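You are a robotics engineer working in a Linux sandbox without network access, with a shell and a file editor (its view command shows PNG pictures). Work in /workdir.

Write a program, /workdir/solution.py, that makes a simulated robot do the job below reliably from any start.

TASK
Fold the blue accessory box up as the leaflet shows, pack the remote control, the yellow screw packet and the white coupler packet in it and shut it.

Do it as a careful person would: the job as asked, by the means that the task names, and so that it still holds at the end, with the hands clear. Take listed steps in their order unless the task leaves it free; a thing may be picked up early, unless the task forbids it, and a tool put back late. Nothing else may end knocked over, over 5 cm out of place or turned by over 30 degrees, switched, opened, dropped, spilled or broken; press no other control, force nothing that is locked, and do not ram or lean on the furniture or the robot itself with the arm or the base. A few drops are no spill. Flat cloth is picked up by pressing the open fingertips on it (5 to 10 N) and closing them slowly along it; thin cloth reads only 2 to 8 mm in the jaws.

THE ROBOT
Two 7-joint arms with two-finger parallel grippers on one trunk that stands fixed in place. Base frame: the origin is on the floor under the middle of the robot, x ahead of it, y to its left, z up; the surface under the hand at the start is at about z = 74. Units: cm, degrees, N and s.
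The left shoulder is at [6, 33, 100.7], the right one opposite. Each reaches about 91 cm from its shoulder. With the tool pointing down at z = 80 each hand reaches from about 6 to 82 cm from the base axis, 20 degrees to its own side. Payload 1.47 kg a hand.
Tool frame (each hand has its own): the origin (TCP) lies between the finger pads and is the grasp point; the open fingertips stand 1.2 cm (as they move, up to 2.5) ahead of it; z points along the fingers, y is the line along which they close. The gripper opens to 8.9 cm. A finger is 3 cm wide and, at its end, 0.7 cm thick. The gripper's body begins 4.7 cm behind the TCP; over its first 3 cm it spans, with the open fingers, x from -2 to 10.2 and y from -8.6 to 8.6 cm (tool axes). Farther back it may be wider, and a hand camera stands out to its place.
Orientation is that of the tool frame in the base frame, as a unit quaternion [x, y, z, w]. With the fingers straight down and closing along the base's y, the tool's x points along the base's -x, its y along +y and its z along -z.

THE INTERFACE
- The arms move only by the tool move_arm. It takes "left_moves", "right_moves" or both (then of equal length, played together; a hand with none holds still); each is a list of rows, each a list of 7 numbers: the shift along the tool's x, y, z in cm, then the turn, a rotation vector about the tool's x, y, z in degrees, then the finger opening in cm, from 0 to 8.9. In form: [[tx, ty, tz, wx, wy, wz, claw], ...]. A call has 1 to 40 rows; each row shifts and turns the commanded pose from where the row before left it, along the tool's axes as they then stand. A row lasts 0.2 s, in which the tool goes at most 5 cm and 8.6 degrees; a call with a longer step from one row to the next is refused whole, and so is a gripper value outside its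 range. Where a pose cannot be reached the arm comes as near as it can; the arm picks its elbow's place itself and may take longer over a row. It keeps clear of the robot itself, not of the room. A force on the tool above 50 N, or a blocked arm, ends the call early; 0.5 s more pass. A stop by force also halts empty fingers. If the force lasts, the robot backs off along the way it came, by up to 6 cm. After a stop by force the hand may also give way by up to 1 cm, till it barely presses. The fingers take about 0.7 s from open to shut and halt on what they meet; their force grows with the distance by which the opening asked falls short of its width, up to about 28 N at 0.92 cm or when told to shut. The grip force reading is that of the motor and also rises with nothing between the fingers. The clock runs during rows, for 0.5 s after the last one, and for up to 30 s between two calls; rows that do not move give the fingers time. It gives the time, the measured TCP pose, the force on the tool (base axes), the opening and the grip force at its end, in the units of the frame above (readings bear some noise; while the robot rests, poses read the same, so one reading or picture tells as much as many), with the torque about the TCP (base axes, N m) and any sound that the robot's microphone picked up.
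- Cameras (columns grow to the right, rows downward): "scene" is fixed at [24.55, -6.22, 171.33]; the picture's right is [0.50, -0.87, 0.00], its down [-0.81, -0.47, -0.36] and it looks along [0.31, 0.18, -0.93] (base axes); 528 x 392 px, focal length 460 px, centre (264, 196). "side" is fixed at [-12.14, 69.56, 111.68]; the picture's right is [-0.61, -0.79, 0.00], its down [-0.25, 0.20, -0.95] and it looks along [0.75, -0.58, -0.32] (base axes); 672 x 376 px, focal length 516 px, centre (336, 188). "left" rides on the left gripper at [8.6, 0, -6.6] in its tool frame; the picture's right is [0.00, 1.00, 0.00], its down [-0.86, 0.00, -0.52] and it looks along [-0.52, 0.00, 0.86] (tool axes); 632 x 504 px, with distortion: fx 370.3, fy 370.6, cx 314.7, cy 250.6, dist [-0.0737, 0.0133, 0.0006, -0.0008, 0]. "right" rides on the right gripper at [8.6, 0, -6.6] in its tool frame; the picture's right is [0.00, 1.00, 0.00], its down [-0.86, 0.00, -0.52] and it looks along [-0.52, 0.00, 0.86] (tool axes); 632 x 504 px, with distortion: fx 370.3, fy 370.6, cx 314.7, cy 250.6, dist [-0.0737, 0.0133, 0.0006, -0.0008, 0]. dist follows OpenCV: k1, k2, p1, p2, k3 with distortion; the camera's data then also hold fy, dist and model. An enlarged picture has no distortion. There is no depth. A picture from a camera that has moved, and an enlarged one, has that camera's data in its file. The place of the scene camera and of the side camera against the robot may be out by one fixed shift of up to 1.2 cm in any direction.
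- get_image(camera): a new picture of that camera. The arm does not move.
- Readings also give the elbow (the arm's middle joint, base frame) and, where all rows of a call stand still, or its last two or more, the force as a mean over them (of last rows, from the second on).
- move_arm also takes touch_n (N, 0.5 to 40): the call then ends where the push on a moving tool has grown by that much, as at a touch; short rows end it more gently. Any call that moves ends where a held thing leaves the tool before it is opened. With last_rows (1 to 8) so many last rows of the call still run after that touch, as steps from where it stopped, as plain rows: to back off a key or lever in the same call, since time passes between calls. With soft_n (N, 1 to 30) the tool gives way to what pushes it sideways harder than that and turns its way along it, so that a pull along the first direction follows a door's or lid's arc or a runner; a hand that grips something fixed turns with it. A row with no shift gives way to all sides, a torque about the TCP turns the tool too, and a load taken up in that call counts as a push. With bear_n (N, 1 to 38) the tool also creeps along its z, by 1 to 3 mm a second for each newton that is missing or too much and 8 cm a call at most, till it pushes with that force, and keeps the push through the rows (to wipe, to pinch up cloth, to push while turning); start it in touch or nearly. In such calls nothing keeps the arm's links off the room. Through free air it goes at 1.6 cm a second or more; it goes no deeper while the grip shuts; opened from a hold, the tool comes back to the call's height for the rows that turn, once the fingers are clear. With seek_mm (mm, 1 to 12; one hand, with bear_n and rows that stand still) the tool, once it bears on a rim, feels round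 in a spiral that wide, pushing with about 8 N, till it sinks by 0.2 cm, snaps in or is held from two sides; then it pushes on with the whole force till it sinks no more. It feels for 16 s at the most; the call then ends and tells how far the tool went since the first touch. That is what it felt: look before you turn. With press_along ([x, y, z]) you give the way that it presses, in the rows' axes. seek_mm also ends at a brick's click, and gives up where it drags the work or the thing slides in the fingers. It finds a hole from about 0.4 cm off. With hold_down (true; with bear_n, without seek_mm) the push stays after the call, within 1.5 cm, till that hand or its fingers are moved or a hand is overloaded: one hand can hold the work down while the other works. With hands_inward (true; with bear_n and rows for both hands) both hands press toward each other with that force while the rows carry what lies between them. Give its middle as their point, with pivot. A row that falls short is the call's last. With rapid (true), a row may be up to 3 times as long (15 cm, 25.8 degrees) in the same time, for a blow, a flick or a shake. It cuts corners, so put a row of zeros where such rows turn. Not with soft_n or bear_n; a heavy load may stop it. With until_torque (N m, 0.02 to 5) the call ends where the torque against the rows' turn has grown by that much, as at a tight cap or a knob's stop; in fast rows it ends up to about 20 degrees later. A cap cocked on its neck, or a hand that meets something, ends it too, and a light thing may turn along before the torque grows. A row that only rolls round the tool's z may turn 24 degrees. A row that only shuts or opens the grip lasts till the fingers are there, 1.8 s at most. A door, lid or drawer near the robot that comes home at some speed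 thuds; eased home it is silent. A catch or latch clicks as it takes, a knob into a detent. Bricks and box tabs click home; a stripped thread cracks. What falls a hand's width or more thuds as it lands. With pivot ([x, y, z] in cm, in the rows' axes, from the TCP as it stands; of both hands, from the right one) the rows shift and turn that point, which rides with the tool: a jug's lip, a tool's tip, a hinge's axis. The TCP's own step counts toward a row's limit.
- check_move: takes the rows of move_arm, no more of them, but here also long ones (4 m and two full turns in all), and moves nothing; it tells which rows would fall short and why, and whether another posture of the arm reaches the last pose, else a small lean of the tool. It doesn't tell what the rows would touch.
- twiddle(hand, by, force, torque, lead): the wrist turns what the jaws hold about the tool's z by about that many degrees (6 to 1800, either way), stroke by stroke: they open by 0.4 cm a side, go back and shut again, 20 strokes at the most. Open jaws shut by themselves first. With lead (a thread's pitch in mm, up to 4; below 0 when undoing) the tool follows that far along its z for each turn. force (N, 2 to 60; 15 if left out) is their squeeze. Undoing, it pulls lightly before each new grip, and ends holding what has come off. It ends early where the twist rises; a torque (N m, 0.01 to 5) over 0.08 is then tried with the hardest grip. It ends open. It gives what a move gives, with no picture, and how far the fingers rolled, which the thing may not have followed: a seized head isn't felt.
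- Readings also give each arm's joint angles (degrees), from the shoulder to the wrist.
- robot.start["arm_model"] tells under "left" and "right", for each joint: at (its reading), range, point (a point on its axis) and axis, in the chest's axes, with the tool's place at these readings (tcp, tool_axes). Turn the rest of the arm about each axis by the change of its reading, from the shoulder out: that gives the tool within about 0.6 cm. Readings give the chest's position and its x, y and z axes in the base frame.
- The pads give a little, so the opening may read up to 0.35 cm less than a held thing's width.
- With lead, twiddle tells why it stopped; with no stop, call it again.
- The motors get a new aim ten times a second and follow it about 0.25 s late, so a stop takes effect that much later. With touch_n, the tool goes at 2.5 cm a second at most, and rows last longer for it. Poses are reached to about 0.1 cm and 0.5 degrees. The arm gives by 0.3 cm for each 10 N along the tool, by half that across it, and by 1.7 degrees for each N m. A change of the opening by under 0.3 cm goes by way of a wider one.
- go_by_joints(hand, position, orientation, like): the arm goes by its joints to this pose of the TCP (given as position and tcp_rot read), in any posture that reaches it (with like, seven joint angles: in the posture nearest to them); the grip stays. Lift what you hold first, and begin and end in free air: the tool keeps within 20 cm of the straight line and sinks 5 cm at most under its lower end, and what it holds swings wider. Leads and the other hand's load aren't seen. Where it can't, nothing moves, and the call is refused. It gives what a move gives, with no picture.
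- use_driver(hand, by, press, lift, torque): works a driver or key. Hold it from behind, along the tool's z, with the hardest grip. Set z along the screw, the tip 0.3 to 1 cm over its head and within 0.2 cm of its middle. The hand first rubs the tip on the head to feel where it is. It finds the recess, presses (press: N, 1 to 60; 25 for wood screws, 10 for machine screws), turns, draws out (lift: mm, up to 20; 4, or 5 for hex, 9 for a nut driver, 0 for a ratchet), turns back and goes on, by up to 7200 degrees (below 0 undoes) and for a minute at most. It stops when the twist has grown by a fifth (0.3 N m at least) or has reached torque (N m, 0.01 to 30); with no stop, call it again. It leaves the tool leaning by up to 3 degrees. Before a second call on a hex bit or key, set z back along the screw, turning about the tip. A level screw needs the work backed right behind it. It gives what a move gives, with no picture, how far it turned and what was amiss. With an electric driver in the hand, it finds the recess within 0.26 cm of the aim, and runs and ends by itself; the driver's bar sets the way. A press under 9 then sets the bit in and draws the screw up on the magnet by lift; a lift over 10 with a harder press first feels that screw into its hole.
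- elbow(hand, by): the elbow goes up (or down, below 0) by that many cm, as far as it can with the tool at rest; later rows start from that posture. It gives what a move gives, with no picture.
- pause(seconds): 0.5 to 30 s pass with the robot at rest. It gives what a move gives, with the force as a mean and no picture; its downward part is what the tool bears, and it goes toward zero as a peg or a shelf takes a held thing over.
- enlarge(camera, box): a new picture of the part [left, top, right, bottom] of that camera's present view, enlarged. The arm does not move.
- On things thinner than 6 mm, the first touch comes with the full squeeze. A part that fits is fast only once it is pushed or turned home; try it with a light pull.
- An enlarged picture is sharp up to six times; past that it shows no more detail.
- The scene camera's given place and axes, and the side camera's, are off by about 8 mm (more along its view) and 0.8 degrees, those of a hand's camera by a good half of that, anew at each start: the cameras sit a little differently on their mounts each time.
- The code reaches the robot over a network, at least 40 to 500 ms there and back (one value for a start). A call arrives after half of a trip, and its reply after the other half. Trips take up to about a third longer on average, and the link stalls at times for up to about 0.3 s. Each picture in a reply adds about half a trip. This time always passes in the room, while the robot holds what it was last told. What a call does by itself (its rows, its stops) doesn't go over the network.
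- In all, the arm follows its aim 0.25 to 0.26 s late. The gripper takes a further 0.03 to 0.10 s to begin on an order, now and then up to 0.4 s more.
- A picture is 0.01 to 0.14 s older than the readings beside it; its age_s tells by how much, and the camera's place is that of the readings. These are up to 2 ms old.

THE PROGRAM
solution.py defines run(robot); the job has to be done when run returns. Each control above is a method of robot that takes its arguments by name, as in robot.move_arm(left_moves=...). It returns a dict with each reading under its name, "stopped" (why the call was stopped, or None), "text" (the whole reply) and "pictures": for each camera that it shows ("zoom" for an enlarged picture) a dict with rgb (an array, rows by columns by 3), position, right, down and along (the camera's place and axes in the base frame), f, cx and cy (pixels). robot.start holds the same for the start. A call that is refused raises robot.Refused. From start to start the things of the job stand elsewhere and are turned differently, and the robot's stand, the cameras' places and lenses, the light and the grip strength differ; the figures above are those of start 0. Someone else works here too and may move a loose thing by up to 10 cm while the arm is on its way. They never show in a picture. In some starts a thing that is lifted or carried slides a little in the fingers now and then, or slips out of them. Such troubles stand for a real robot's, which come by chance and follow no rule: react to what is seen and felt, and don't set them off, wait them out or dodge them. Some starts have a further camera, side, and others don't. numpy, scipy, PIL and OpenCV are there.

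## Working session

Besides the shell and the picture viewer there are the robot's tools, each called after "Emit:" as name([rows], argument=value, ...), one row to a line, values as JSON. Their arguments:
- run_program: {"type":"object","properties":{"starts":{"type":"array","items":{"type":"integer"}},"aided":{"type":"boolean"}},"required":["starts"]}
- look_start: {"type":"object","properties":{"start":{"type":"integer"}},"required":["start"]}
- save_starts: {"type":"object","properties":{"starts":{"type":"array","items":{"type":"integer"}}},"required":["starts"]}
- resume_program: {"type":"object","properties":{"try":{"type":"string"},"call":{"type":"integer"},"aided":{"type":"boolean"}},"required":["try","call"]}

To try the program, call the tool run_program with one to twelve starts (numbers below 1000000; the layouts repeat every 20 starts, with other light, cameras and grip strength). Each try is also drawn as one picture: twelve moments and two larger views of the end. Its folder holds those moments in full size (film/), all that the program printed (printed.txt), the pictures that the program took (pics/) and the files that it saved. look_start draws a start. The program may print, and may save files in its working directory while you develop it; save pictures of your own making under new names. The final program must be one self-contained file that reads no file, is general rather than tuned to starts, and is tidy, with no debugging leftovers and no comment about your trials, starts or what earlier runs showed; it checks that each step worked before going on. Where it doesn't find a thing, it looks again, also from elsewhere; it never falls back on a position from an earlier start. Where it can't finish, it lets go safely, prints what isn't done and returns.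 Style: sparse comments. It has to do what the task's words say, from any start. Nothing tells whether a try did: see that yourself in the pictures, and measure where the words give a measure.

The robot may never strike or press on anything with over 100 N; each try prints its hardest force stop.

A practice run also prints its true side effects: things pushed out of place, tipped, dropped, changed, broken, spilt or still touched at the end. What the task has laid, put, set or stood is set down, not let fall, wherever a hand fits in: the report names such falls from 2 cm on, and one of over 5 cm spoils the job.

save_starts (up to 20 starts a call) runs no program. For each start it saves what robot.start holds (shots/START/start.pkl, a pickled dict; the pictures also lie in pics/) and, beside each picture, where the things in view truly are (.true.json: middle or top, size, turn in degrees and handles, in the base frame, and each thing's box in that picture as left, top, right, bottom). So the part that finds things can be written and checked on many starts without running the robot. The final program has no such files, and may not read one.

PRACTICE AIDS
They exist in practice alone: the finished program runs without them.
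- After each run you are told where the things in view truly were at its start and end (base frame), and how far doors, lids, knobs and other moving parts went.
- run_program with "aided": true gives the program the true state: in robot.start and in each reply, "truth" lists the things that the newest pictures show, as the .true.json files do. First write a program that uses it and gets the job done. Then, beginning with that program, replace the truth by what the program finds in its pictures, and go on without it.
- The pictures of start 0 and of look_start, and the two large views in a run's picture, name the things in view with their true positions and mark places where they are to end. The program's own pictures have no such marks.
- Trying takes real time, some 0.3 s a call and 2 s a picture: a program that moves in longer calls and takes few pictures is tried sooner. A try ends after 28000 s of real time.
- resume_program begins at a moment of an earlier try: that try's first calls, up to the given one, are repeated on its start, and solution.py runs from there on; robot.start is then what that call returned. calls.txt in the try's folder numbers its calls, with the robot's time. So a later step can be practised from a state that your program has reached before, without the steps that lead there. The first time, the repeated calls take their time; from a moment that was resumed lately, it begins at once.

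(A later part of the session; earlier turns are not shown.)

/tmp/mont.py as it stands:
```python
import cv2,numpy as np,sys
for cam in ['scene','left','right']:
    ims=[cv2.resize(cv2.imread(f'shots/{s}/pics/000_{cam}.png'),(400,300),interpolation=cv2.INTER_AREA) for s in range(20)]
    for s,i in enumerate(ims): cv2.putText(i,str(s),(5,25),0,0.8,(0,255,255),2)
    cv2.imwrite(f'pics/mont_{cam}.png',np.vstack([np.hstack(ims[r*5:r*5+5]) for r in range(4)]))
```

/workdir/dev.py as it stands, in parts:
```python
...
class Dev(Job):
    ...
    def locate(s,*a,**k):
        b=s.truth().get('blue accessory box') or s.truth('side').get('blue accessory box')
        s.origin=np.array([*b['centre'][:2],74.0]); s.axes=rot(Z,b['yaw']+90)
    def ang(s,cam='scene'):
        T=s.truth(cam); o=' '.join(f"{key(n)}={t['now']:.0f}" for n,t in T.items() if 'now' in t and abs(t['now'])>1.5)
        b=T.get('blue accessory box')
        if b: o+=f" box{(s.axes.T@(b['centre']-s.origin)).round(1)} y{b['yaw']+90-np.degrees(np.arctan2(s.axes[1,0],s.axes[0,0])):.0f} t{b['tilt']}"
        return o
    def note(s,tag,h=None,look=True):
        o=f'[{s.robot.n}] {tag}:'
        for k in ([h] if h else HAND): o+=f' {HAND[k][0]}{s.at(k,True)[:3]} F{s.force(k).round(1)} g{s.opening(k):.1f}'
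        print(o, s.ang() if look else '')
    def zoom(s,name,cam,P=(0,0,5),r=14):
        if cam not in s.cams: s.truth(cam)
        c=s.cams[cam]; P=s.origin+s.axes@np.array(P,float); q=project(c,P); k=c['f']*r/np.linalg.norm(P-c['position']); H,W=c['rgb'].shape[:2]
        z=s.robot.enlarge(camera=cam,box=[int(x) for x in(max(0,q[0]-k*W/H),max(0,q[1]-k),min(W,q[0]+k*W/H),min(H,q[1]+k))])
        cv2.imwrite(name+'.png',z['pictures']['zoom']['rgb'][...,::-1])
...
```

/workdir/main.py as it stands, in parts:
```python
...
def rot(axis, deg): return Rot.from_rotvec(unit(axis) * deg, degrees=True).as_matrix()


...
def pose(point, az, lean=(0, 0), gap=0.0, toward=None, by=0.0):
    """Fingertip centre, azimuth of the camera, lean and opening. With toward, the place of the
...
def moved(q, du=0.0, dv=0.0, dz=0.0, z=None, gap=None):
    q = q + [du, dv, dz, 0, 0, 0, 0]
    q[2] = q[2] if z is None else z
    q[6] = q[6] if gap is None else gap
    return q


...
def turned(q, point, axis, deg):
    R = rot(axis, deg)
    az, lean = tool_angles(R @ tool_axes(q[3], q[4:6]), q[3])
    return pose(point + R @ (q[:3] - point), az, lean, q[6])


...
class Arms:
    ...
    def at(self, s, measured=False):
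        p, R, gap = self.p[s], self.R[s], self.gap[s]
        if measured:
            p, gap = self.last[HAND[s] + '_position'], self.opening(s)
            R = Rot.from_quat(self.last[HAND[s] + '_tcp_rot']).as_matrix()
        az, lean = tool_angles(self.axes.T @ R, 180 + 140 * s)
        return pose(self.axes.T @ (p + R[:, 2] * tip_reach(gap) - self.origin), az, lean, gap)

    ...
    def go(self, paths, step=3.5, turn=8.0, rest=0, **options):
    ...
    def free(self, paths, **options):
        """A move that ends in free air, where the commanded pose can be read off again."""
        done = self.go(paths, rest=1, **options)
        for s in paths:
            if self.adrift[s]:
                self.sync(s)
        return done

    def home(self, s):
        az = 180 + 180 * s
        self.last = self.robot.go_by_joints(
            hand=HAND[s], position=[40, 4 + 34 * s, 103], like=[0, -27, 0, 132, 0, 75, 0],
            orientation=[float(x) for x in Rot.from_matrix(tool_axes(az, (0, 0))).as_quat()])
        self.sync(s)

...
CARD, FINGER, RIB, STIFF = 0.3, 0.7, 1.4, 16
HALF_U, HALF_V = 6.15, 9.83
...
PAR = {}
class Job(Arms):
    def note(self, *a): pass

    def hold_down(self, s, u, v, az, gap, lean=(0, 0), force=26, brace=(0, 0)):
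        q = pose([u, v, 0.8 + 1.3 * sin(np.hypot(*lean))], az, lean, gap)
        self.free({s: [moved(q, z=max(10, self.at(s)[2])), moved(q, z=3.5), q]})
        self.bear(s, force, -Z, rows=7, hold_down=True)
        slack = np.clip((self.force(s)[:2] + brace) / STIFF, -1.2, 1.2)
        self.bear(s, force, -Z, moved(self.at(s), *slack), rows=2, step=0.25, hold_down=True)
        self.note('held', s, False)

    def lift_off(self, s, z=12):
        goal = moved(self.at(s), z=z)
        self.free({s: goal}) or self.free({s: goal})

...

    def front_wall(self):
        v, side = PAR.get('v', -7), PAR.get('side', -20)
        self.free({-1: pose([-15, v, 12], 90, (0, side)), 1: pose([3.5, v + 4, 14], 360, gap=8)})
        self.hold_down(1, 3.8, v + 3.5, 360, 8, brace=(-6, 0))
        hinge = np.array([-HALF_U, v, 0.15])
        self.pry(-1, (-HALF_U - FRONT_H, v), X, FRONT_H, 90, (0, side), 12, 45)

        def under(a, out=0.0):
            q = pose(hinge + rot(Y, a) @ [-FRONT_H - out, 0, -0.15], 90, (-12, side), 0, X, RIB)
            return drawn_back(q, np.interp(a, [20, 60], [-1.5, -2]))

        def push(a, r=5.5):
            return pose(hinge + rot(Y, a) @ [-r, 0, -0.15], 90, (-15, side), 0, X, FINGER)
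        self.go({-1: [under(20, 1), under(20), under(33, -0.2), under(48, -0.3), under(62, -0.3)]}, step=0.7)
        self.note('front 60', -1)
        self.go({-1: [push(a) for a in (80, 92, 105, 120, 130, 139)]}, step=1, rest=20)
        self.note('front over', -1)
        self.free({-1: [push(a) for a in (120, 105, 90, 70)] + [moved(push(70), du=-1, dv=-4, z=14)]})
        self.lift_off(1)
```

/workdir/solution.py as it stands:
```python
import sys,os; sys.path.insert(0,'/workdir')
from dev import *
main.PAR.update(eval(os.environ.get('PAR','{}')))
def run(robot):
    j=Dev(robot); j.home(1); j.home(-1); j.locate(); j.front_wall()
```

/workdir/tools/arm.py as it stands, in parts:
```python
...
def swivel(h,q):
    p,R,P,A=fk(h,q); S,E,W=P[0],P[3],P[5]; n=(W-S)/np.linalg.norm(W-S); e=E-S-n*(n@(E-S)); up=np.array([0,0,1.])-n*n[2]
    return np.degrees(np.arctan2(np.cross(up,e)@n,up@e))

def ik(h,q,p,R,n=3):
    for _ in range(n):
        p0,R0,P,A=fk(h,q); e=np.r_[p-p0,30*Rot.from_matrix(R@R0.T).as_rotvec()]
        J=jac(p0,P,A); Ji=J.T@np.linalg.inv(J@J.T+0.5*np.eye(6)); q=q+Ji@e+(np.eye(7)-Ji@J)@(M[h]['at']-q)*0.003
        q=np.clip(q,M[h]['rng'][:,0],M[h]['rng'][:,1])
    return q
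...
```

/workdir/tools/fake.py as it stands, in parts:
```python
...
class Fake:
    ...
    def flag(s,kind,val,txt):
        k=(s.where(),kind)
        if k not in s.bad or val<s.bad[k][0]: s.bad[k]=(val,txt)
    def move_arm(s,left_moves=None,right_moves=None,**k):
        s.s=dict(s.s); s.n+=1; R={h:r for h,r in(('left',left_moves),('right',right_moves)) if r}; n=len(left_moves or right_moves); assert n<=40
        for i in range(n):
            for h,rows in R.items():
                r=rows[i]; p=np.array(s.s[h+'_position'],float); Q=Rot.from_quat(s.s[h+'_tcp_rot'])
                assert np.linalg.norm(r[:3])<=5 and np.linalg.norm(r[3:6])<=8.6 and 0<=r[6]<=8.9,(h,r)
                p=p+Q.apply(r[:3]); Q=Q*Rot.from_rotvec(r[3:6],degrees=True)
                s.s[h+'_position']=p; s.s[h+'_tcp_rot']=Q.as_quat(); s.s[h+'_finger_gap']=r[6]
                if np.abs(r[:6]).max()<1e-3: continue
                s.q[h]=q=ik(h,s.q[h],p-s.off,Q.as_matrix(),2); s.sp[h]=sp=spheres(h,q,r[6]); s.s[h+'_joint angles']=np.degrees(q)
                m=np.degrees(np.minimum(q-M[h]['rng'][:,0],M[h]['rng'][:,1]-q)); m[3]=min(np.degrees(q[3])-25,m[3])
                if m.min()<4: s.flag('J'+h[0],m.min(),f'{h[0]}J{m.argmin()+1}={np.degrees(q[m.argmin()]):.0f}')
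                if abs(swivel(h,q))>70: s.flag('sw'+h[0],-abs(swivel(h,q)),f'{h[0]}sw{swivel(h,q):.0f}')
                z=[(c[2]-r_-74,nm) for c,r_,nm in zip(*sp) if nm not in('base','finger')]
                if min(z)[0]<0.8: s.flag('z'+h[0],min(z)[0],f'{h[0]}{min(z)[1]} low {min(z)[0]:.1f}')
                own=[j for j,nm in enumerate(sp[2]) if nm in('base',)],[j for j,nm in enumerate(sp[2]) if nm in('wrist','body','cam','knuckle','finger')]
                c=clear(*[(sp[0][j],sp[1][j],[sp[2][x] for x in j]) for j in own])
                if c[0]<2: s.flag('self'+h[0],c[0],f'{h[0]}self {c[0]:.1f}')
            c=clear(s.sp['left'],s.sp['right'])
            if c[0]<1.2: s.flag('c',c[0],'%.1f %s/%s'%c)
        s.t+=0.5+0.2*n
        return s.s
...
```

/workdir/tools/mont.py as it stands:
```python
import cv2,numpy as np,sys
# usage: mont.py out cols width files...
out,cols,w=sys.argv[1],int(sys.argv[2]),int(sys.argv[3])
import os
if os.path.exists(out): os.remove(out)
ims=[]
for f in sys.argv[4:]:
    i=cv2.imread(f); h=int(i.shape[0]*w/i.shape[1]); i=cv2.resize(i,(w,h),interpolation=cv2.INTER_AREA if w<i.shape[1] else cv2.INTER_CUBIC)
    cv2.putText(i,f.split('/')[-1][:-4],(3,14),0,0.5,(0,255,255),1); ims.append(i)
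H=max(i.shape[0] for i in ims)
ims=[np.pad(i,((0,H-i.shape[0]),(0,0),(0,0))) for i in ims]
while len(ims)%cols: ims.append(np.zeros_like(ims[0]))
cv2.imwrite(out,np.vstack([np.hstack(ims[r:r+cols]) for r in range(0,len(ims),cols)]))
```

```bash
cd /workdir; python3 - <<'EOF'
s=open('tools/fake.py').read()
s=s.replace("                if abs(swivel(h,q))>70:","                if np.degrees(q[5])<int(os.environ.get('J6',12)): s.flag('J6'+h[0],q[5],f'{h[0]}J6={np.degrees(q[5]):.0f}')\n                if i and np.degrees(abs(q-qo).max())>25: s.flag('jump'+h[0],-abs(q-qo).max(),f'{h[0]}jump{np.degrees(abs(q-qo).max()):.0f}')\n                if abs(swivel(h,q))>70:")
s=s.replace("                s.q[h]=q=ik(","                qo=s.q[h]; s.q[h]=q=ik(")
s=s.replace("if c[0]<1.2: s.flag","if c[0]<float(os.environ.get('C',1.2)): s.flag")
open('tools/fake.py','w').write(s)
EOF
export OMP_NUM_THREADS=1 OPENBLAS_NUM_THREADS=1; for v in -10 -15 -20; do echo v $v; C=2 J6=20 PAR="dict(side=$v)" python3 tools/fake.py all | grep -v 't[0-9]* $' | sed 's/front_wall//g'| cut -c1-200; done
```

```text
v -10
0 t44 pry:182 rJ6=16; pry:187 rJ6=16; pry:197 rJ6=18; pry:199 rJ6=20; :215 rJ6=10; :217 rJ6=13; :217 0.8 body/knuckle; :219 rJ6=15; :219 1.9 body/knuckle
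1 t44 pry:182 rJ6=18; pry:187 rJ6=18; pry:197 rJ6=20; :215 rJ6=8; :217 rJ6=13; :217 0.8 body/knuckle; :219 rJ6=13; :219 1.9 body/knuckle
2 t44 pry:182 rJ6=19; pry:187 rJ6=19; :215 rJ6=4; :217 rJ6=11; :217 0.8 body/knuckle; :219 rJ6=11; :219 1.9 body/knuckle
3 t45 pry:182 rJ6=17; pry:187 rJ6=18; pry:197 rJ6=20; :215 rJ6=6; :217 rJ6=11; :217 0.7 body/knuckle; :219 rJ6=12; :219 1.9 body/knuckle
4 t44 pry:182 rJ6=14; pry:187 rJ6=15; pry:197 rJ6=16; pry:199 rJ6=18; :215 rJ6=12; :217 rJ6=13; :217 0.7 body/knuckle; :219 rJ6=15; :219 1.9 body/knuckle
5 t45 :215 rJ6=6; :217 rJ6=13; :217 0.8 body/knuckle; :219 rJ6=12; :219 1.9 body/knuckle
6 t45 :215 rJ6=12; :217 rJ6=19; :217 0.8 body/knuckle; :219 1.9 body/knuckle; :219 rJ6=18
7 t45 pry:197 0.9 wrist/wrist; pry:199 1.2 wrist/wrist; :215 rJ6=19; :217 0.1 wrist/wrist; :219 0.4 wrist/wrist
8 t45 pry:182 1.8 wrist/body; pry:197 -0.0 wrist/wrist; pry:199 0.3 wrist/wrist; :217 -0.9 wrist/wrist; :219 -0.5 wrist/wrist
9 t44 :215 rJ6=9; :217 rJ6=15; :217 0.8 body/knuckle; :219 rJ6=14; :219 1.8 wrist/wrist
10 t44 pry:182 rJ6=18; pry:187 rJ6=18; pry:197 rJ6=20; :215 rJ6=8; :217 rJ6=13; :217 0.8 body/knuckle; :219 rJ6=14; :219 2.0 body/knuckle
11 t44 :215 rJ6=10; :217 rJ6=16; :217 0.8 body/knuckle; :219 rJ6=15; :219 2.0 body/knuckle
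12 t45 pry:182 1.9 wrist/body; pry:197 0.1 wrist/wrist; pry:199 0.5 wrist/wrist; :217 -0.8 wrist/wrist; :219 -0.3 wrist/wrist
13 t44 pry:182 rJ6=18; pry:187 rJ6=18; pry:197 rJ6=20; pry:197 1.7 wrist/wrist; :215 rJ6=12; :217 rJ6=15; :217 0.7 body/knuckle; :219 rJ6=17; :219 1.3 wrist/wrist
14 t45 pry:182 rJ6=20; pry:187 rJ6=20; :215 rJ6=1; :217 rJ6=9; :217 0.8 body/knuckle; :219 rJ6=8; :219 2.0 body/knuckle
15 t45 pry:182 1.9 wrist/body; pry:197 0.2 wrist/wrist; pry:199 0.5 wrist/wrist; :217 -0.7 wrist/wrist; :219 -0.3 wrist/wrist
16 t44 pry:182 rJ6=19; pry:187 rJ6=19; pry:197 1.2 wrist/wrist; pry:199 1.5 wrist/wrist; :215 rJ6=16; :217 0.4 wrist/wrist; :217 rJ6=18; :219 rJ6=19; :219 0.8 wrist/wrist
17 t44 pry:182 rJ6=17; pry:187 rJ6=17; pry:197 rJ6=19; :215 rJ6=7; :217 rJ6=12; :217 0.7 body/knuckle; :219 rJ6=13; :219 1.9 body/knuckle
18 t45 pry:182 rJ6=18; pry:187 rJ6=18; pry:197 rJ6=20; :215 rJ6=6; :217 rJ6=11; :217 0.8 body/knuckle; :219 rJ6=12; :219 2.0 body/knuckle
19 t45 :215 rJ6=6; :217 rJ6=13; :217 0.8 body/knuckle; :219 rJ6=12; :219 1.9 body/knuckle
v -15
0 t44 pry:182 rJ6=9; pry:187 rJ6=9; pry:197 rJ6=11; pry:199 rJ6=13; :215 rJ6=1; :217 rJ6=5; :217 1.3 body/knuckle; :219 rJ6=7
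1 t44 pry:182 rJ6=12; pry:187 rJ6=12; pry:197 rJ6=15; pry:199 rJ6=16; :215 rJ6=-1; :217 rJ6=6; :217 1.3 body/knuckle; :219 rJ6=6
2 t44 pry:182 rJ6=17; pry:187 rJ6=17; pry:197 rJ6=19; :215 rJ6=-1; :217 rJ6=7; :217 1.3 body/knuckle; :219 rJ6=6
3 t45 pry:182 rJ6=13; pry:187 rJ6=14; pry:197 rJ6=16; pry:199 rJ6=18; :215 rJ6=-2; :217 rJ6=5; :217 1.2 body/knuckle; :219 rJ6=5
4 t44 pry:182 rJ6=7; pry:187 rJ6=7; pry:197 rJ6=9; pry:199 rJ6=11; :215 rJ6=2; :217 rJ6=4; :217 1.3 body/knuckle; :219 rJ6=6
5 t45 pry:182 rJ6=17; pry:187 rJ6=17; pry:197 rJ6=19; :215 rJ6=0; :217 rJ6=8; :217 1.3 body/knuckle; :219 rJ6=7
6 t45 :215 rJ6=7; :217 rJ6=14; :217 1.3 body/knuckle; :219 rJ6=13
7 t45 pry:182 rJ6=19; pry:187 rJ6=19; :215 rJ6=10; :217 rJ6=15; :217 1.3 body/knuckle; :219 rJ6=15; :219 1.5 wrist/cam
8 t45 pry:197 1.4 wrist/wrist; pry:199 1.7 wrist/wrist; :215 rJ6=15; :217 rJ6=19; :217 0.6 wrist/wrist; :219 1.0 wrist/wrist; :219 rJ6=19
9 t44 pry:182 rJ6=17; pry:187 rJ6=17; pry:197 rJ6=19; :215 rJ6=2; :217 rJ6=9; :217 1.3 body/knuckle; :219 rJ6=8
10 t45 pry:182 rJ6=12; pry:187 rJ6=12; pry:197 rJ6=14; pry:199 rJ6=16; :215 rJ6=-0; :217 rJ6=6; :217 1.3 body/knuckle; :219 rJ6=6
11 t44 pry:182 rJ6=17; pry:187 rJ6=18; pry:197 rJ6=20; :215 rJ6=3; :217 rJ6=10; :217 1.3 body/knuckle; :219 rJ6=9
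12 t45 pry:182 rJ6=16; pry:187 rJ6=16; pry:197 rJ6=17; pry:197 1.5 wrist/wrist; pry:199 1.9 wrist/wrist; pry:199 rJ6=18; :215 rJ6=14; :217 rJ6=15; :217 0.8 wrist/wrist; :219 rJ6=17; :219 1.1 wrist/wri
13 t44 pry:182 rJ6=11; pry:187 rJ6=11; pry:197 rJ6=13; pry:199 rJ6=15; :215 rJ6=3; :217 rJ6=7; :217 1.2 body/knuckle; :219 rJ6=8; :219 1.9 wrist/cam
14 t45 pry:182 rJ6=19; pry:187 rJ6=20; :215 rJ6=2; :217 rJ6=8; :217 1.3 body/knuckle; :219 rJ6=7
15 t45 pry:182 rJ6=16; pry:187 rJ6=16; pry:197 rJ6=17; pry:197 1.6 wrist/wrist; pry:199 1.9 wrist/wrist; pry:199 rJ6=19; :215 rJ6=15; :217 rJ6=16; :217 0.9 wrist/wrist; :219 rJ6=17; :219 1.2 wrist/wri
16 t44 pry:182 rJ6=11; pry:187 rJ6=11; pry:197 rJ6=13; pry:199 rJ6=15; :215 rJ6=6; :217 rJ6=9; :217 1.3 body/knuckle; :219 rJ6=11; :219 1.7 wrist/cam
17 t44 pry:182 rJ6=12; pry:187 rJ6=12; pry:197 rJ6=14; pry:199 rJ6=16; :215 rJ6=-2; :217 rJ6=5; :217 1.2 body/knuckle; :219 rJ6=5
18 t45 pry:182 rJ6=14; pry:187 rJ6=14; pry:197 rJ6=16; pry:199 rJ6=18; :215 rJ6=-2; :217 rJ6=6; :217 1.3 body/knuckle; :219 rJ6=5
19 t45 pry:182 rJ6=18; pry:187 rJ6=18; :215 rJ6=1; :217 rJ6=8; :217 1.3 body/knuckle; :219 rJ6=7
v -20
0 t44 pry:182 rJ6=5; pry:187 rJ6=5; pry:197 rJ6=7; pry:199 rJ6=9; :215 rJ6=-8; :217 rJ6=-1; :217 1.8 body/body; :219 rJ6=-2; :219 rjump44
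1 t45 pry:182 rJ6=9; pry:187 rJ6=10; pry:197 rJ6=12; pry:199 rJ6=13; :215 rJ6=-8; :217 rJ6=1; :217 1.8 body/body; :219 rJ6=-0; :219 rjump26
2 t45 pry:182 rJ6=17; pry:187 rJ6=17; pry:197 rJ6=19; pry:199 rJ6=19; :215 rJ6=-1; :217 rJ6=5; :217 1.8 body/knuckle; :219 rJ6=4
3 t45 pry:182 rJ6=12; pry:187 rJ6=12; pry:197 rJ6=15; pry:199 rJ6=16; :215 rJ6=-8; :217 rJ6=2; :217 1.8 body/body; :219 rJ6=1
4 t44 pry:182 rJ6=2; pry:187 rJ6=2; pry:197 rJ6=4; pry:199 rJ6=6; :215 rJ6=-9; :217 rJ6=-3; :217 1.8 body/body; :219 rJ6=-2; :219 rJ1=175; :219 rjump70; :219 0.9 wrist/cam
5 t45 pry:182 rJ6=16; pry:187 rJ6=16; pry:197 rJ6=18; pry:199 rJ6=19; :215 rJ6=-3; :217 rJ6=5; :217 1.8 body/body; :219 rJ6=4
6 t45 :215 rJ6=4; :217 rJ6=11; :217 1.8 body/body; :219 rJ6=10
7 t45 pry:182 rJ6=11; pry:187 rJ6=12; pry:197 rJ6=14; pry:199 rJ6=15; :215 rJ6=2; :217 rJ6=8; :217 1.8 body/body; :219 rJ6=7; :219 1.9 wrist/cam
8 t45 pry:182 rJ6=14; pry:187 rJ6=14; pry:197 rJ6=16; pry:199 rJ6=17; :215 rJ6=6; :217 rJ6=11; :217 1.8 body/body; :219 rJ6=11; :219 1.6 wrist/cam
9 t44 pry:182 rJ6=14; pry:187 rJ6=14; pry:197 rJ6=17; pry:199 rJ6=18; :215 rJ6=-3; :217 rJ6=5; :217 1.9 body/body; :219 rJ6=4
10 t45 pry:182 rJ6=9; pry:187 rJ6=9; pry:197 rJ6=11; pry:199 rJ6=13; :215 rJ6=-8; :217 rJ6=1; :217 1.9 body/body; :219 rJ6=-0
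11 t45 pry:182 rJ6=14; pry:187 rJ6=15; pry:197 rJ6=17; pry:199 rJ6=18; :215 rJ6=-2; :217 rJ6=5; :217 1.8 body/body; :219 rJ6=4
12 t45 pry:182 rJ6=7; pry:187 rJ6=7; pry:197 rJ6=8; pry:199 rJ6=10; :215 rJ6=4; :217 rJ6=6; :217 1.8 body/body; :219 rJ6=8; :219 1.6 wrist/cam
13 t44 pry:182 rJ6=5; pry:187 rJ6=5; pry:197 rJ6=8; pry:199 rJ6=10; :215 rJ6=-6; :217 rJ6=1; :217 1.8 body/body; :219 rJ6=0; :219 rjump33
14 t45 :215 rJ6=6; :217 rJ6=10; :217 1.9 body/body; :219 rJ6=9
15 t45 pry:182 rJ6=7; pry:187 rJ6=7; pry:197 rJ6=8; pry:199 rJ6=10; :215 rJ6=5; :217 rJ6=7; :217 1.8 body/body; :219 rJ6=8; :219 1.6 wrist/cam
16 t44 pry:182 rJ6=4; pry:187 rJ6=4; pry:197 rJ6=6; pry:199 rJ6=8; :215 rJ6=-3; :217 rJ6=1; :217 1.9 body/body; :219 rJ6=2
17 t45 pry:182 rJ6=10; pry:187 rJ6=10; pry:197 rJ6=13; pry:199 rJ6=14; :215 rJ6=-9; :217 rJ6=1; :217 1.8 body/body; :219 rJ6=-0; :219 rjump25
18 t45 pry:182 rJ6=13; pry:187 rJ6=13; pry:197 rJ6=15; pry:199 rJ6=16; :215 rJ6=-7; :217 rJ6=2; :217 1.9 body/body; :219 rJ6=1
19 t45 pry:182 rJ6=18; pry:187 rJ6=18; :215 rJ6=-0; :217 rJ6=7; :217 1.8 body/body; :219 rJ6=6
```

```bash
cd /workdir; python3 - <<'EOF'
s=open('main.py').read()
s=s.replace("v, side = PAR.get('v', -7), PAR.get('side', -20)","v, side = -7, -15").replace("90, (-12, side), 0, X, RIB)","90, (-10, side), 0, X, RIB)").replace("90, (-15, side), 0, X, FINGER)","90, (-12, side), 0, X, FINGER)")
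s=s.replace("self.hold_down(1, 3.8, v + 3.5,","self.hold_down(1, 4.0, v + 4,")
s+='''
    def pinch_front(self, s, v):
        q = pose([-HALF_U, v, 3.2], 180 + 90 * s, gap=0)
        wide = moved(q, du=-0.8, gap=6)
        self.free({s: [moved(wide, z=max(12, self.at(s)[2])), moved(wide, z=10), wide]})
        self.go({s: [moved(q, gap=2), q]}, rest=3)
        return q

    def back_wall(self):
        hinge = np.array([HALF_U, 6.6, 0.15])

        def push(a):
            if a <= 90:
                r = np.interp(a, [20, 90], [9.5, 8.8])
                return pose(hinge + rot(-Y, a) @ [r, 0, -0.15] + [1.5, 0, -3.4], 360, (0, 50))
            return pose(hinge + rot(-Y, a) @ [6, 0, -0.15] + [1.5, 0, 0.5], 360, (0, 50))

        start = pose([16.3, 6.6, 1.6], 360, (0, 50))
        ready = moved(start, dv=10.5, dz=4)
        self.free({1: [moved(self.at(1), z=16), moved(ready, dv=2, z=16), moved(ready, dv=1.5)], -1: moved(self.at(-1), z=14)})
        grip = self.pinch_front(-1, 2)
        self.note('pinched', -1)
        self.go({-1: turned(grip, np.array([0, -12, 0]), X, 20)}, step=1.5, turn=4, rest=2)
        self.note('rolled', -1)
        self.go({1: [ready, moved(start, dv=4, dz=0.8), start]}, step=1.2)
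        self.note('under', 1)
        self.go({-1: grip}, step=1.5, turn=4, rest=2)
        self.note('lowered', 1)
        self.free({-1: [moved(grip, gap=5), moved(grip, du=-0.7, gap=5), moved(grip, du=-0.7, z=10, gap=5)]})
        self.hold_down(-1, -1, -3, 180, 8.5)
        self.go({1: [push(a) for a in (35, 45, 55, 65, 73, 80)]}, step=1.2, rest=2)
        self.note('back 80', 1)
        self.go({1: [push(a) for a in (70, 60, 50, 42)]}, step=1.5)
        self.lift_off(-1, 10)
        self.note('back rest', 1)
        self.hold_down(-1, -0.5, -17.3, 90, 8.5, (0, -10), 30)
        self.go({1: [push(a) for a in (50, 60, 70, 80, 90, 100, 110, 120, 130, 138)]}, step=1.2, rest=20)
        self.note('back over', 1)
        self.free({1: [push(a) for a in (125, 110, 100, 90, 75, 62)] + [moved(push(62), dv=12, dz=5)]})
        self.lift_off(-1)
        self.note('back done', 1)
'''
open('main.py','w').write(s)
s=open('dev.py').read()
s=s.replace("""        print(o, s.ang() if look else '')""","""        print(o, s.ang() if look else '')
        if look and tag in s.shots:
            for cam,P,r in s.shots[tag]: s.zoom(f'z{s.robot.n:03d}_{cam}',cam,P,r)""").replace("    cams={}\n","    cams={}; shots={}\n")
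open('dev.py','w').write(s)
EOF
cat > solution.py <<'EOF'
import sys,os; sys.path.insert(0,'/workdir')
from dev import *
def run(robot):
    j=Dev(robot); j.shots={t:[('side',(8,5,6),17)] for t in('rolled','under','lowered','back 80','back over','back done')}
    j.home(1); j.home(-1); j.locate(); j.front_wall(); j.locate(); j.back_wall()
EOF
cat > tools/dry.sh <<'EOF'
export OMP_NUM_THREADS=1 OPENBLAS_NUM_THREADS=1; J6=${J6:--99} python3 /workdir/tools/fake.py "$@" 2>&1 | grep -v '^[1-9][0-9]* t[0-9]* $' | cut -c1-${W:-220}
EOF
sh tools/dry.sh all
```

```text
0 t92 
7 t92 back_wall:249 0.3 elbow/wrist; back_wall:250 0.8 elbow/wrist
8 t92 front_wall:217 0.6 wrist/wrist; front_wall:219 0.8 wrist/wrist; pinch_front:225 rJ4=23; pinch_front:225 rjump40
12 t92 front_wall:217 0.8 wrist/wrist; front_wall:219 1.0 wrist/wrist
15 t92 front_wall:217 0.9 wrist/wrist; front_wall:219 1.0 wrist/cam; back_wall:249 -0.8 elbow/wrist; back_wall:250 -0.2 elbow/wrist
```

Emit:
run_program(starts=[0], aided=true)

```text
start 0: the program ran to its end; ended at 102 s after 58 calls; force stops 0; side effects: none; picture: runs/024_start0/film.png
truly, at the start (base frame, cm): blue accessory box middle [38.7, 15.6, 74.1], turned -89.0 degrees; remote control middle [59.8, -2.4, 75.8], turned -82.0 degrees; blue accessory box inside top [39.1, 15.6, 74.3], turned -89.0 degrees; yellow screw packet middle [60.9, -9.7, 75.8], turned -82.0 degrees; white coupler packet middle [62.0, -17.1, 75.8], turned -82.0 degrees; blue accessory box left outer wall middle [38.4, 29.1, 74.1], turned to 0.0 degrees (shut 90.0, open 0.0); blue accessory box back wall middle [48.5, 15.8, 74.1], turned to -0.0 degrees (shut 90.0, open 0.0); blue accessory box left back ear middle [48.1, 28.1, 74.1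], turned to 0.0 degrees (shut 90.0, open 0.0); blue accessory box left wall top middle [38.3, 33.1, 74.1], turned to 0.0 degrees (shut 90.0, open 0.0); blue accessory box front wall middle [28.9, 15.4, 74.1], turned to 0.0 degrees (shut 90.0, open 0.0); blue accessory box left front ear middle [28.7, 27.7, 74.1], turned to -0.0 degrees (shut 90.0, open 0.0); blue accessory box left inner wall middle [38.2, 37.0, 74.1], turned to 0.0 degrees (shut 90.0, open 0.0); blue accessory box lid middle [58.1, 16.0, 74.1], turned to -0.0 degrees (shut 90.0, open 0.0); blue accessory box right inner wall middle [39.1, -5.8, 74.1], turned to 0.0 degrees (shut 90.0, open 0.0); blue accessory box left lid wing middle [57.9, 27.5, 74.1], turned to 0.0 degrees (shut 90.0, open 0.0); red t-shirt middle [37.0, -37.0, 77.3]
truly, at the end (base frame, cm): blue accessory box middle [38.0, 13.5, 74.6], turned -96.0 degrees; remote control middle [59.1, -5.0, 75.8], turned -82.0 degrees; blue accessory box inside top [38.4, 13.5, 74.7], turned -96.0 degrees; yellow screw packet middle [60.1, -12.3, 75.8], turned -82.0 degrees; white coupler packet middle [61.1, -19.7, 75.8], turned -82.0 degrees; blue accessory box right wall top middle [36.1, -3.9, 74.6], turned to 0.4 degrees (shut 90.0, open 0.0); blue accessory box right outer wall middle [36.5, 0.1, 74.6], turned to -0.0 degrees (shut 90.0, open 0.0); blue accessory box right front ear middle [29.9, 2.1, 78.4], turned to -1.3 degrees (shut 90.0, open 0.0); blue accessory box right inner wall middle [35.7, -7.8, 74.6], turned to 0.8 degrees (shut 90.0, open 0.0); blue accessory box left inner wall middle [40.4, 34.8, 74.6], turned to 0.1 degrees (shut 90.0, open 0.0); blue accessory box right back ear middle [46.2, 0.3, 74.8], turned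 to -0.9 degrees (shut 90.0, open 0.0); blue accessory box left back ear middle [48.5, 24.1, 76.5], turned to 38.9 degrees (shut 90.0, open 0.0); blue accessory box left wall top middle [40.0, 30.9, 74.6], turned to 0.1 degrees (shut 90.0, open 0.0); blue accessory box left outer wall middle [39.5, 26.9, 74.6], turned to 0.3 degrees (shut 90.0, open 0.0); blue accessory box left lid wing middle [58.3, 22.7, 77.1], turned to 9.0 degrees (shut 90.0, open 0.0); blue accessory box front wall middle [31.3, 14.2, 78.5], turned to 76.1 degrees (shut 90.0, open 0.0)
truly, parts that move: blue accessory box left outer wall turns from 90 (shut) to 0 (open) degrees: 0 at the start, -0.6 to 2.2 on the way, 0.3 at the end; blue accessory box back wall turns from 90 (shut) to 0 (open) degrees: -0 at the start, -1.2 to 17.2 on the way, 15 at the end; blue accessory box left back ear turns from 90 (shut) to 0 (open) degrees: 0 at the start, 0 to 96.7 on the way, 38.9 at the end; blue accessory box left wall top turns from 90 (shut) to 0 (open) degrees: 0 at the start, 0 to 0.1 on the way, 0.1 at the end; blue accessory box front wall turns from 90 (shut) to 0 (open) degrees: 0 at the start, 0 to 135.2 on the way, 76.1 at the end; blue accessory box left front ear turns from 90 (shut) to 0 (open) degrees: -0 at the start, -1.7 to -0 on the way, -1.2 at the end; blue accessory box left inner wall turns from 90 (shut) to 0 (open) degrees: 0 at the start, 0 to 0.1 on the way, 0.1 at the end; blue accessory box lid turns from 90 (shut) to 0 (open) degrees: -0 at the start, -3.7 to -0 on the way, -0.9 at the end
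[7] held: l[ 4.1  -3.32  0.25] F[ 2.1  3.8 24.8] g8.5 
[10] edge: r[-14.04  -7.05   0.36] F[-6.3 -2.6  7.2] g0.0 
[11] pried: r[-12.08  -7.18   4.8 ] F[-13.6  -4.4   6.7] g0.0 fw=39 box[ 0.1 -0.   0.1] y1 t0
[13] sprung: r[-15.05  -7.03   2.79] F[-0.2 -0.5  0.3] g0.0 fw=15 box[ 0.1 -0.   0.1] y1 t0
[15] front 60: r[-10.96  -6.3    4.25] F[-4.9 -0.7  1.3] g0.0 fw=58 box[ 0.1 -0.   0.1] y1 t0
[17] front over: r[-3.06 -6.87  3.92] F[-3.2  0.7  3.2] g0.0 rfe=-2 fw=135 lfe=-2 box[ 0.1 -0.   0.1] y1 t0
   >> 20 stopped in row 3 (left hand): the held thing left the tool
[25] pinched: r[-6.37  2.1   3.29] F[-0.2  0.3  0.3] g0.3 fw=90 box[-0.2  0.   0.2] y0 t0
[27] rolled: r[-6.41  0.24  8.01] F[-0.3  1.9  3.5] g0.3 fw=90 row=2 rwt=8 box[-0.2 -1.   4.5] y0 t15
[31] under: l[16.16  7.31  1.31] F[2.  7.9 2.1] g0.0 fw=91 llw=3 row=2 box[-0.2 -2.1  4.1] y-3 t14
[34] lowered: l[15.8   6.86  1.05] F[-2.1  3.1 -1.2] g0.0 fw=102 llw=31 l=-4 low=2 box[-0.4 -1.   1.7] y-8 t12
[40] held: r[-0.92 -2.93  0.23] F[-2.  -4.2 24.3] g9.0 
[41] back 80: l[9.07 6.6  5.1 ] F[ 0.   1.  -0.1] g0.0 lbe=97 fw=76 bw=17 llw=13 box[-0.8 -1.5  0.1] y-9 t0
   >> 45 stopped in row 3 (right hand): the held thing left the tool
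[46] back rest: l[14.37  6.82  2.38] F[0.1 0.4 1.1] g0.0 lbe=66 llw=5 fw=76 bw=13 box[-0.9 -2.   0.6] y-8 t4
[50] held: r[ -0.7  -17.52   0.32] F[-4.8 -0.9 28.5] g9.0 
[51] back over: l[3.03 6.75 4.44] F[-0.2 -0.1 -0.1] g0.0 lbe=50 bw=16 box[-0.9 -2.1  0.2] y-8 t0
   >> 55 stopped in row 3 (right hand): the held thing left the tool
[56] back done: l[12.05 18.74  9.29] F[-0.1 -0.8  0.3] g0.0 lbe=39 llw=9 fw=76 box[-0.9 -2.1  0.6] y-8 t4
```

```bash
cd /workdir; python3 tools/mont.py pics/m.png 2 672 $(ls runs/024_start0/z0*.png | head -4)
```

```text
(no output)
```

View /workdir/pics/m.png

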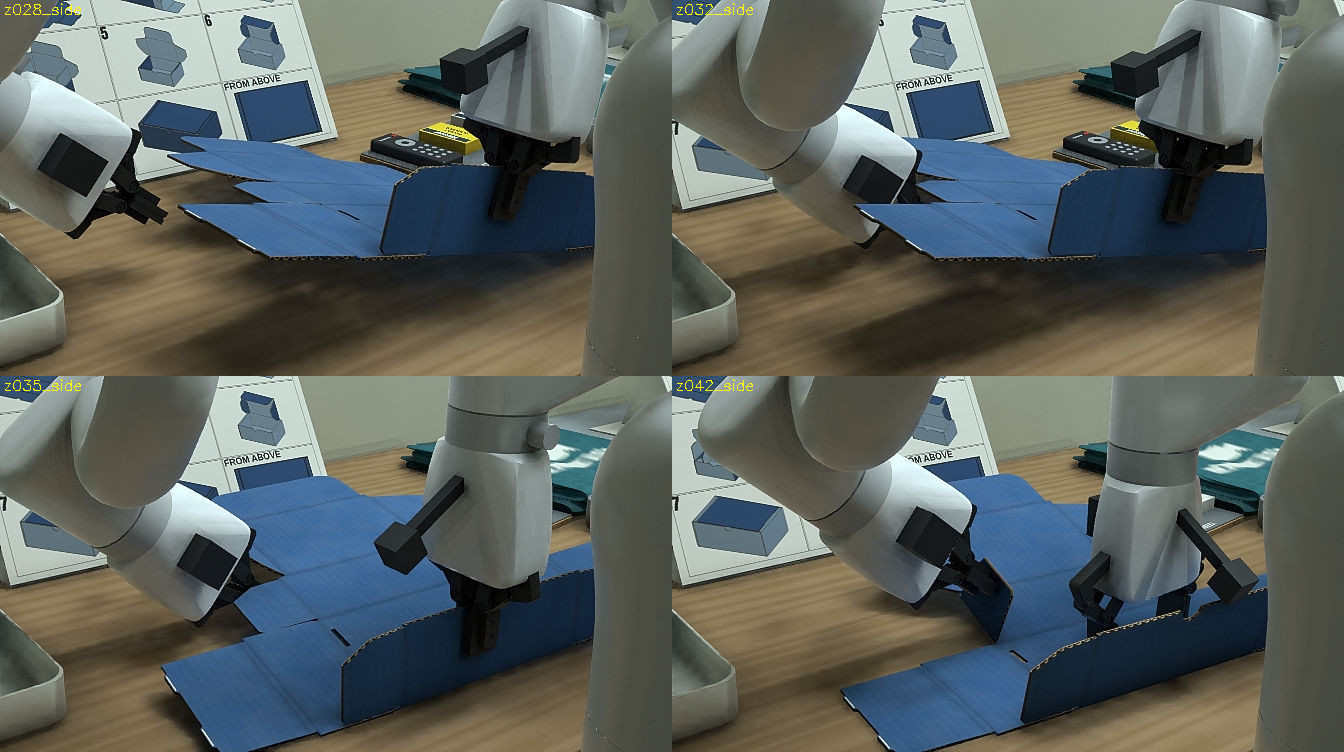

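```bash
cd /workdir; python3 - <<'EOF'
s=open('main.py').read()
s=s.replace("""        start = pose([16.3, 6.6, 1.6], 360, (0, 50))
        ready = moved(start, dv=10.5, dz=4)
""","""        start = pose([16.5, 6.0, 1.8], 360, (0, 58))
        ready = moved(start, dv=11, dz=5)
""").replace("hinge = np.array([HALF_U, 6.6, 0.15])","hinge = np.array([HALF_U, 6.0, 0.15])").replace("[1.5, 0, -3.4], 360, (0, 50))","[1.5, 0, -3.4], 360, (0, np.interp(a, [35, 90], [58, 48])))").replace("[1.5, 0, 0.5], 360, (0, 50))","[1.5, 0, 0.5], 360, (0, 48))")
s=s.replace("self.pinch_front(-1, 2)","self.pinch_front(-1, 0)")
s=s.replace("self.go({-1: turned(grip, np.array([0, -12, 0]), X, 20)}, step=1.5, turn=4, rest=2)","roll = [turned(grip, np.array([0, -14.5, 0]), X, a) for a in (0, 12, 24, 35)]\n        self.go({-1: roll}, step=1.5, turn=4, rest=2)")
s=s.replace("self.go({-1: grip}, step=1.5, turn=4, rest=2)","self.go({-1: roll[::-1]}, step=1.5, turn=4, rest=2)")
s=s.replace("(0, side), 12, 45)","(0, side), 12, 50)")
s=s.replace("self.free({1: [moved(self.at(1), z=16), moved(ready, dv=2, z=16), moved(ready, dv=1.5)]","self.free({1: [moved(self.at(1), z=16), moved(ready, dv=2, z=16), moved(ready, dv=1.5, dz=1)]")
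open('main.py','w').write(s)
EOF
sh tools/dry.sh all; sed -n 19,24p runs/024_start0/calls.txt | cut -c1-100
cat > solution.py <<'EOF'
import sys,os; sys.path.insert(0,'/workdir')
from dev import *
def run(robot):
    j=Dev(robot,21); j.shots={t:[('side',(8,5,6),17)] for t in('under','lowered','back 80','back over')}
    j.locate(); j.back_wall()
EOF
```

```text
0 t94 
7 t95 back_wall:250 1.2 elbow/wrist
8 t95 front_wall:217 0.6 wrist/wrist; front_wall:219 0.8 wrist/wrist; back_wall:240 ljump25; pinch_front:225 rjump27
12 t95 front_wall:217 0.8 wrist/wrist; front_wall:219 1.0 wrist/wrist
15 t95 front_wall:217 0.9 wrist/wrist; front_wall:219 1.0 wrist/cam; back_wall:250 0.3 elbow/wrist; back_wall:251 0.8 elbow/wrist
19 42.4 s move_arm
20 43.4 s move_arm
21 44.9 s move_arm
22 45.1 s get_image
23 48.6 s move_arm
24 51.0 s move_arm
```

Emit:
resume_program(try="024_start0", call=21, aided=true)

```text
start 0: the program ran to its end; ended at 105 s after 35 calls; force stops 0; side effects: none; picture: runs/025_start0/film.png
truly, at the start (base frame, cm): blue accessory box middle [38.7, 15.6, 74.1], turned -89.0 degrees; remote control middle [59.8, -2.4, 75.8], turned -82.0 degrees; blue accessory box inside top [39.1, 15.6, 74.3], turned -89.0 degrees; yellow screw packet middle [60.9, -9.7, 75.8], turned -82.0 degrees; white coupler packet middle [62.0, -17.1, 75.8], turned -82.0 degrees; blue accessory box left outer wall middle [38.4, 29.1, 74.1], turned to 0.0 degrees (shut 90.0, open 0.0); blue accessory box back wall middle [48.5, 15.8, 74.1], turned to -0.0 degrees (shut 90.0, open 0.0); blue accessory box left back ear middle [48.1, 28.1, 74.1], turned to 0.0 degrees (shut 90.0, open 0.0); blue accessory box left wall top middle [38.3, 33.1, 74.1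], turned to 0.0 degrees (shut 90.0, open 0.0); blue accessory box front wall middle [28.9, 15.4, 74.1], turned to 0.0 degrees (shut 90.0, open 0.0); blue accessory box left front ear middle [28.7, 27.7, 74.1], turned to -0.0 degrees (shut 90.0, open 0.0); blue accessory box left inner wall middle [38.2, 37.0, 74.1], turned to 0.0 degrees (shut 90.0, open 0.0); blue accessory box lid middle [58.1, 16.0, 74.1], turned to -0.0 degrees (shut 90.0, open 0.0); blue accessory box right inner wall middle [39.1, -5.8, 74.1], turned to 0.0 degrees (shut 90.0, open 0.0); blue accessory box left lid wing middle [57.9, 27.5, 74.1], turned to 0.0 degrees (shut 90.0, open 0.0); red t-shirt middle [37.0, -37.0, 77.3]
truly, at the end (base frame, cm): blue accessory box middle [37.1, 13.2, 74.2], turned -81.0 degrees; remote control middle [59.9, -2.4, 75.8], turned -82.0 degrees; blue accessory box inside top [37.5, 13.3, 74.3], turned -81.0 degrees; yellow screw packet middle [60.9, -9.8, 75.8], turned -82.0 degrees; white coupler packet middle [62.0, -17.2, 75.8], turned -82.0 degrees; blue accessory box left lid wing middle [49.5, 26.6, 84.7], turned to 9.5 degrees (shut 90.0, open 0.0); blue accessory box right front ear middle [31.6, 0.0, 77.5], turned to -1.2 degrees (shut 90.0, open 0.0); blue accessory box right wall top middle [39.7, -4.1, 74.2], turned to 3.4 degrees (shut 90.0, open 0.0); blue accessory box right outer wall middle [39.1, -0.1, 74.1], turned to -0.0 degrees (shut 90.0, open 0.0); blue accessory box right inner wall middle [40.3, -7.9, 74.5], turned to 0.9 degrees (shut 90.0, open 0.0); blue accessory box right back ear middle [47.2, 2.4, 76.9], turned to 0.3 degrees (shut 90.0, open 0.0); blue accessory box left back ear middle [43.3, 26.6, 77.1], turned to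 7.0 degrees (shut 90.0, open 0.0); blue accessory box right lid wing middle [53.2, 4.1, 84.4], turned to 0.9 degrees (shut 90.0, open 0.0); blue accessory box front wall middle [29.8, 12.1, 77.6], turned to 71.3 degrees (shut 90.0, open 0.0); blue accessory box left inner wall middle [33.9, 34.4, 74.2], turned to 0.1 degrees (shut 90.0, open 0.0); blue accessory box left wall top middle [34.5, 30.5, 74.2], turned to 0.1 degrees (shut 90.0, open 0.0)
truly, parts that move: blue accessory box left outer wall turns from 90 (shut) to 0 (open) degrees: 0 at the start, -0.2 to 1.7 on the way, 0 at the end; blue accessory box back wall turns from 90 (shut) to 0 (open) degrees: -0 at the start, -1.8 to 103.6 on the way, 49.9 at the end; blue accessory box left back ear turns from 90 (shut) to 0 (open) degrees: 0 at the start, 0 to 22.8 on the way, 7 at the end; blue accessory box left wall top turns from 90 (shut) to 0 (open) degrees: 0 at the start, -0.1 to 0.1 on the way, 0.1 at the end; blue accessory box front wall turns from 90 (shut) to 0 (open) degrees: 0 at the start, 0 to 135.4 on the way, 71.3 at the end; blue accessory box left front ear turns from 90 (shut) to 0 (open) degrees: -0 at the start, -1.3 to -0 on the way, -1.3 at the end; blue accessory box left inner wall turns from 90 (shut) to 0 (open) degrees: 0 at the start, 0 to 0.1 on the way, 0.1 at the end; blue accessory box lid turns from 90 (shut) to 0 (open) degrees: -0 at the start, -4.3 to 4.3 on the way, -4.3 at the end
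[25] pinched: r[-6.03  0.04  3.32] F[-0.2 -0.3  2.8] g0.3 fw=90 box[0.1 0.1 0.2] y0 t0
[27] rolled: r[-6.2  -4.39 11.16] F[-0.7  3.7  6.7] g0.3 fw=90 row=2 bw=-2 rwt=17 box[-0.1 -2.8  8.4] y1 t30
[29] under: l[16.7   5.88  1.77] F[ 0.4 -0.7 -0.2] g0.0 fw=90 bw=-2 row=2 rwt=18 box[-0.1 -2.8  8.4] y1 t29
[33] lowered: l[16.69  5.89  1.78] F[-0.2  0.6 -0.6] g0.0 fw=118 llw=7 bw=3 low=2 rwt=6 box[-0.5  0.   3.2] y0 t28
[39] held: r[-0.2  -2.97  0.18] F[-1.2 -4.3 25. ] g9.0 
[40] back 80: l[9.64 6.09 5.3 ] F[ 3.3  4.6 -6.1] g0.0 lbe=7 fw=76 llw=23 bw=91 l=-4 row=2 rwt=6 box[ 1.9 -0.4  0.5] y0 t2
   >> 44 stopped in row 3 (right hand): the held thing left the tool
[45] back rest: l[14.94  5.93  2.73] F[-0.9 -0.6 -0.5] g0.0 llw=13 lbe=7 fw=76 bw=48 box[-1.  -2.   0.2] y7 t0
[49] held: r[ -0.58 -17.59   0.38] F[-3.6 -1.5 29.3] g9.0 
[50] back over: l[3.85 6.25 5.03] F[3.2 3.8 5.6] g0.0 rwt=4 lbe=7 rfe=-3 bw=104 l=-4 box[-1.7 -2.2  0.1] y7 t0
   >> 54 stopped in row 3 (right hand): the held thing left the tool
[55] back done: l[12.55 17.95  9.53] F[-1.1  0.2  0.6] g0.0 llw=10 rwt=3 lbe=7 fw=71 box[-1.8 -2.3  0.2] y7 t0
```

```bash
cd /workdir; python3 tools/mont.py pics/m.png 2 672 $(ls runs/025_start0/z0*.png | head -4)
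```

```text
(no output)
```

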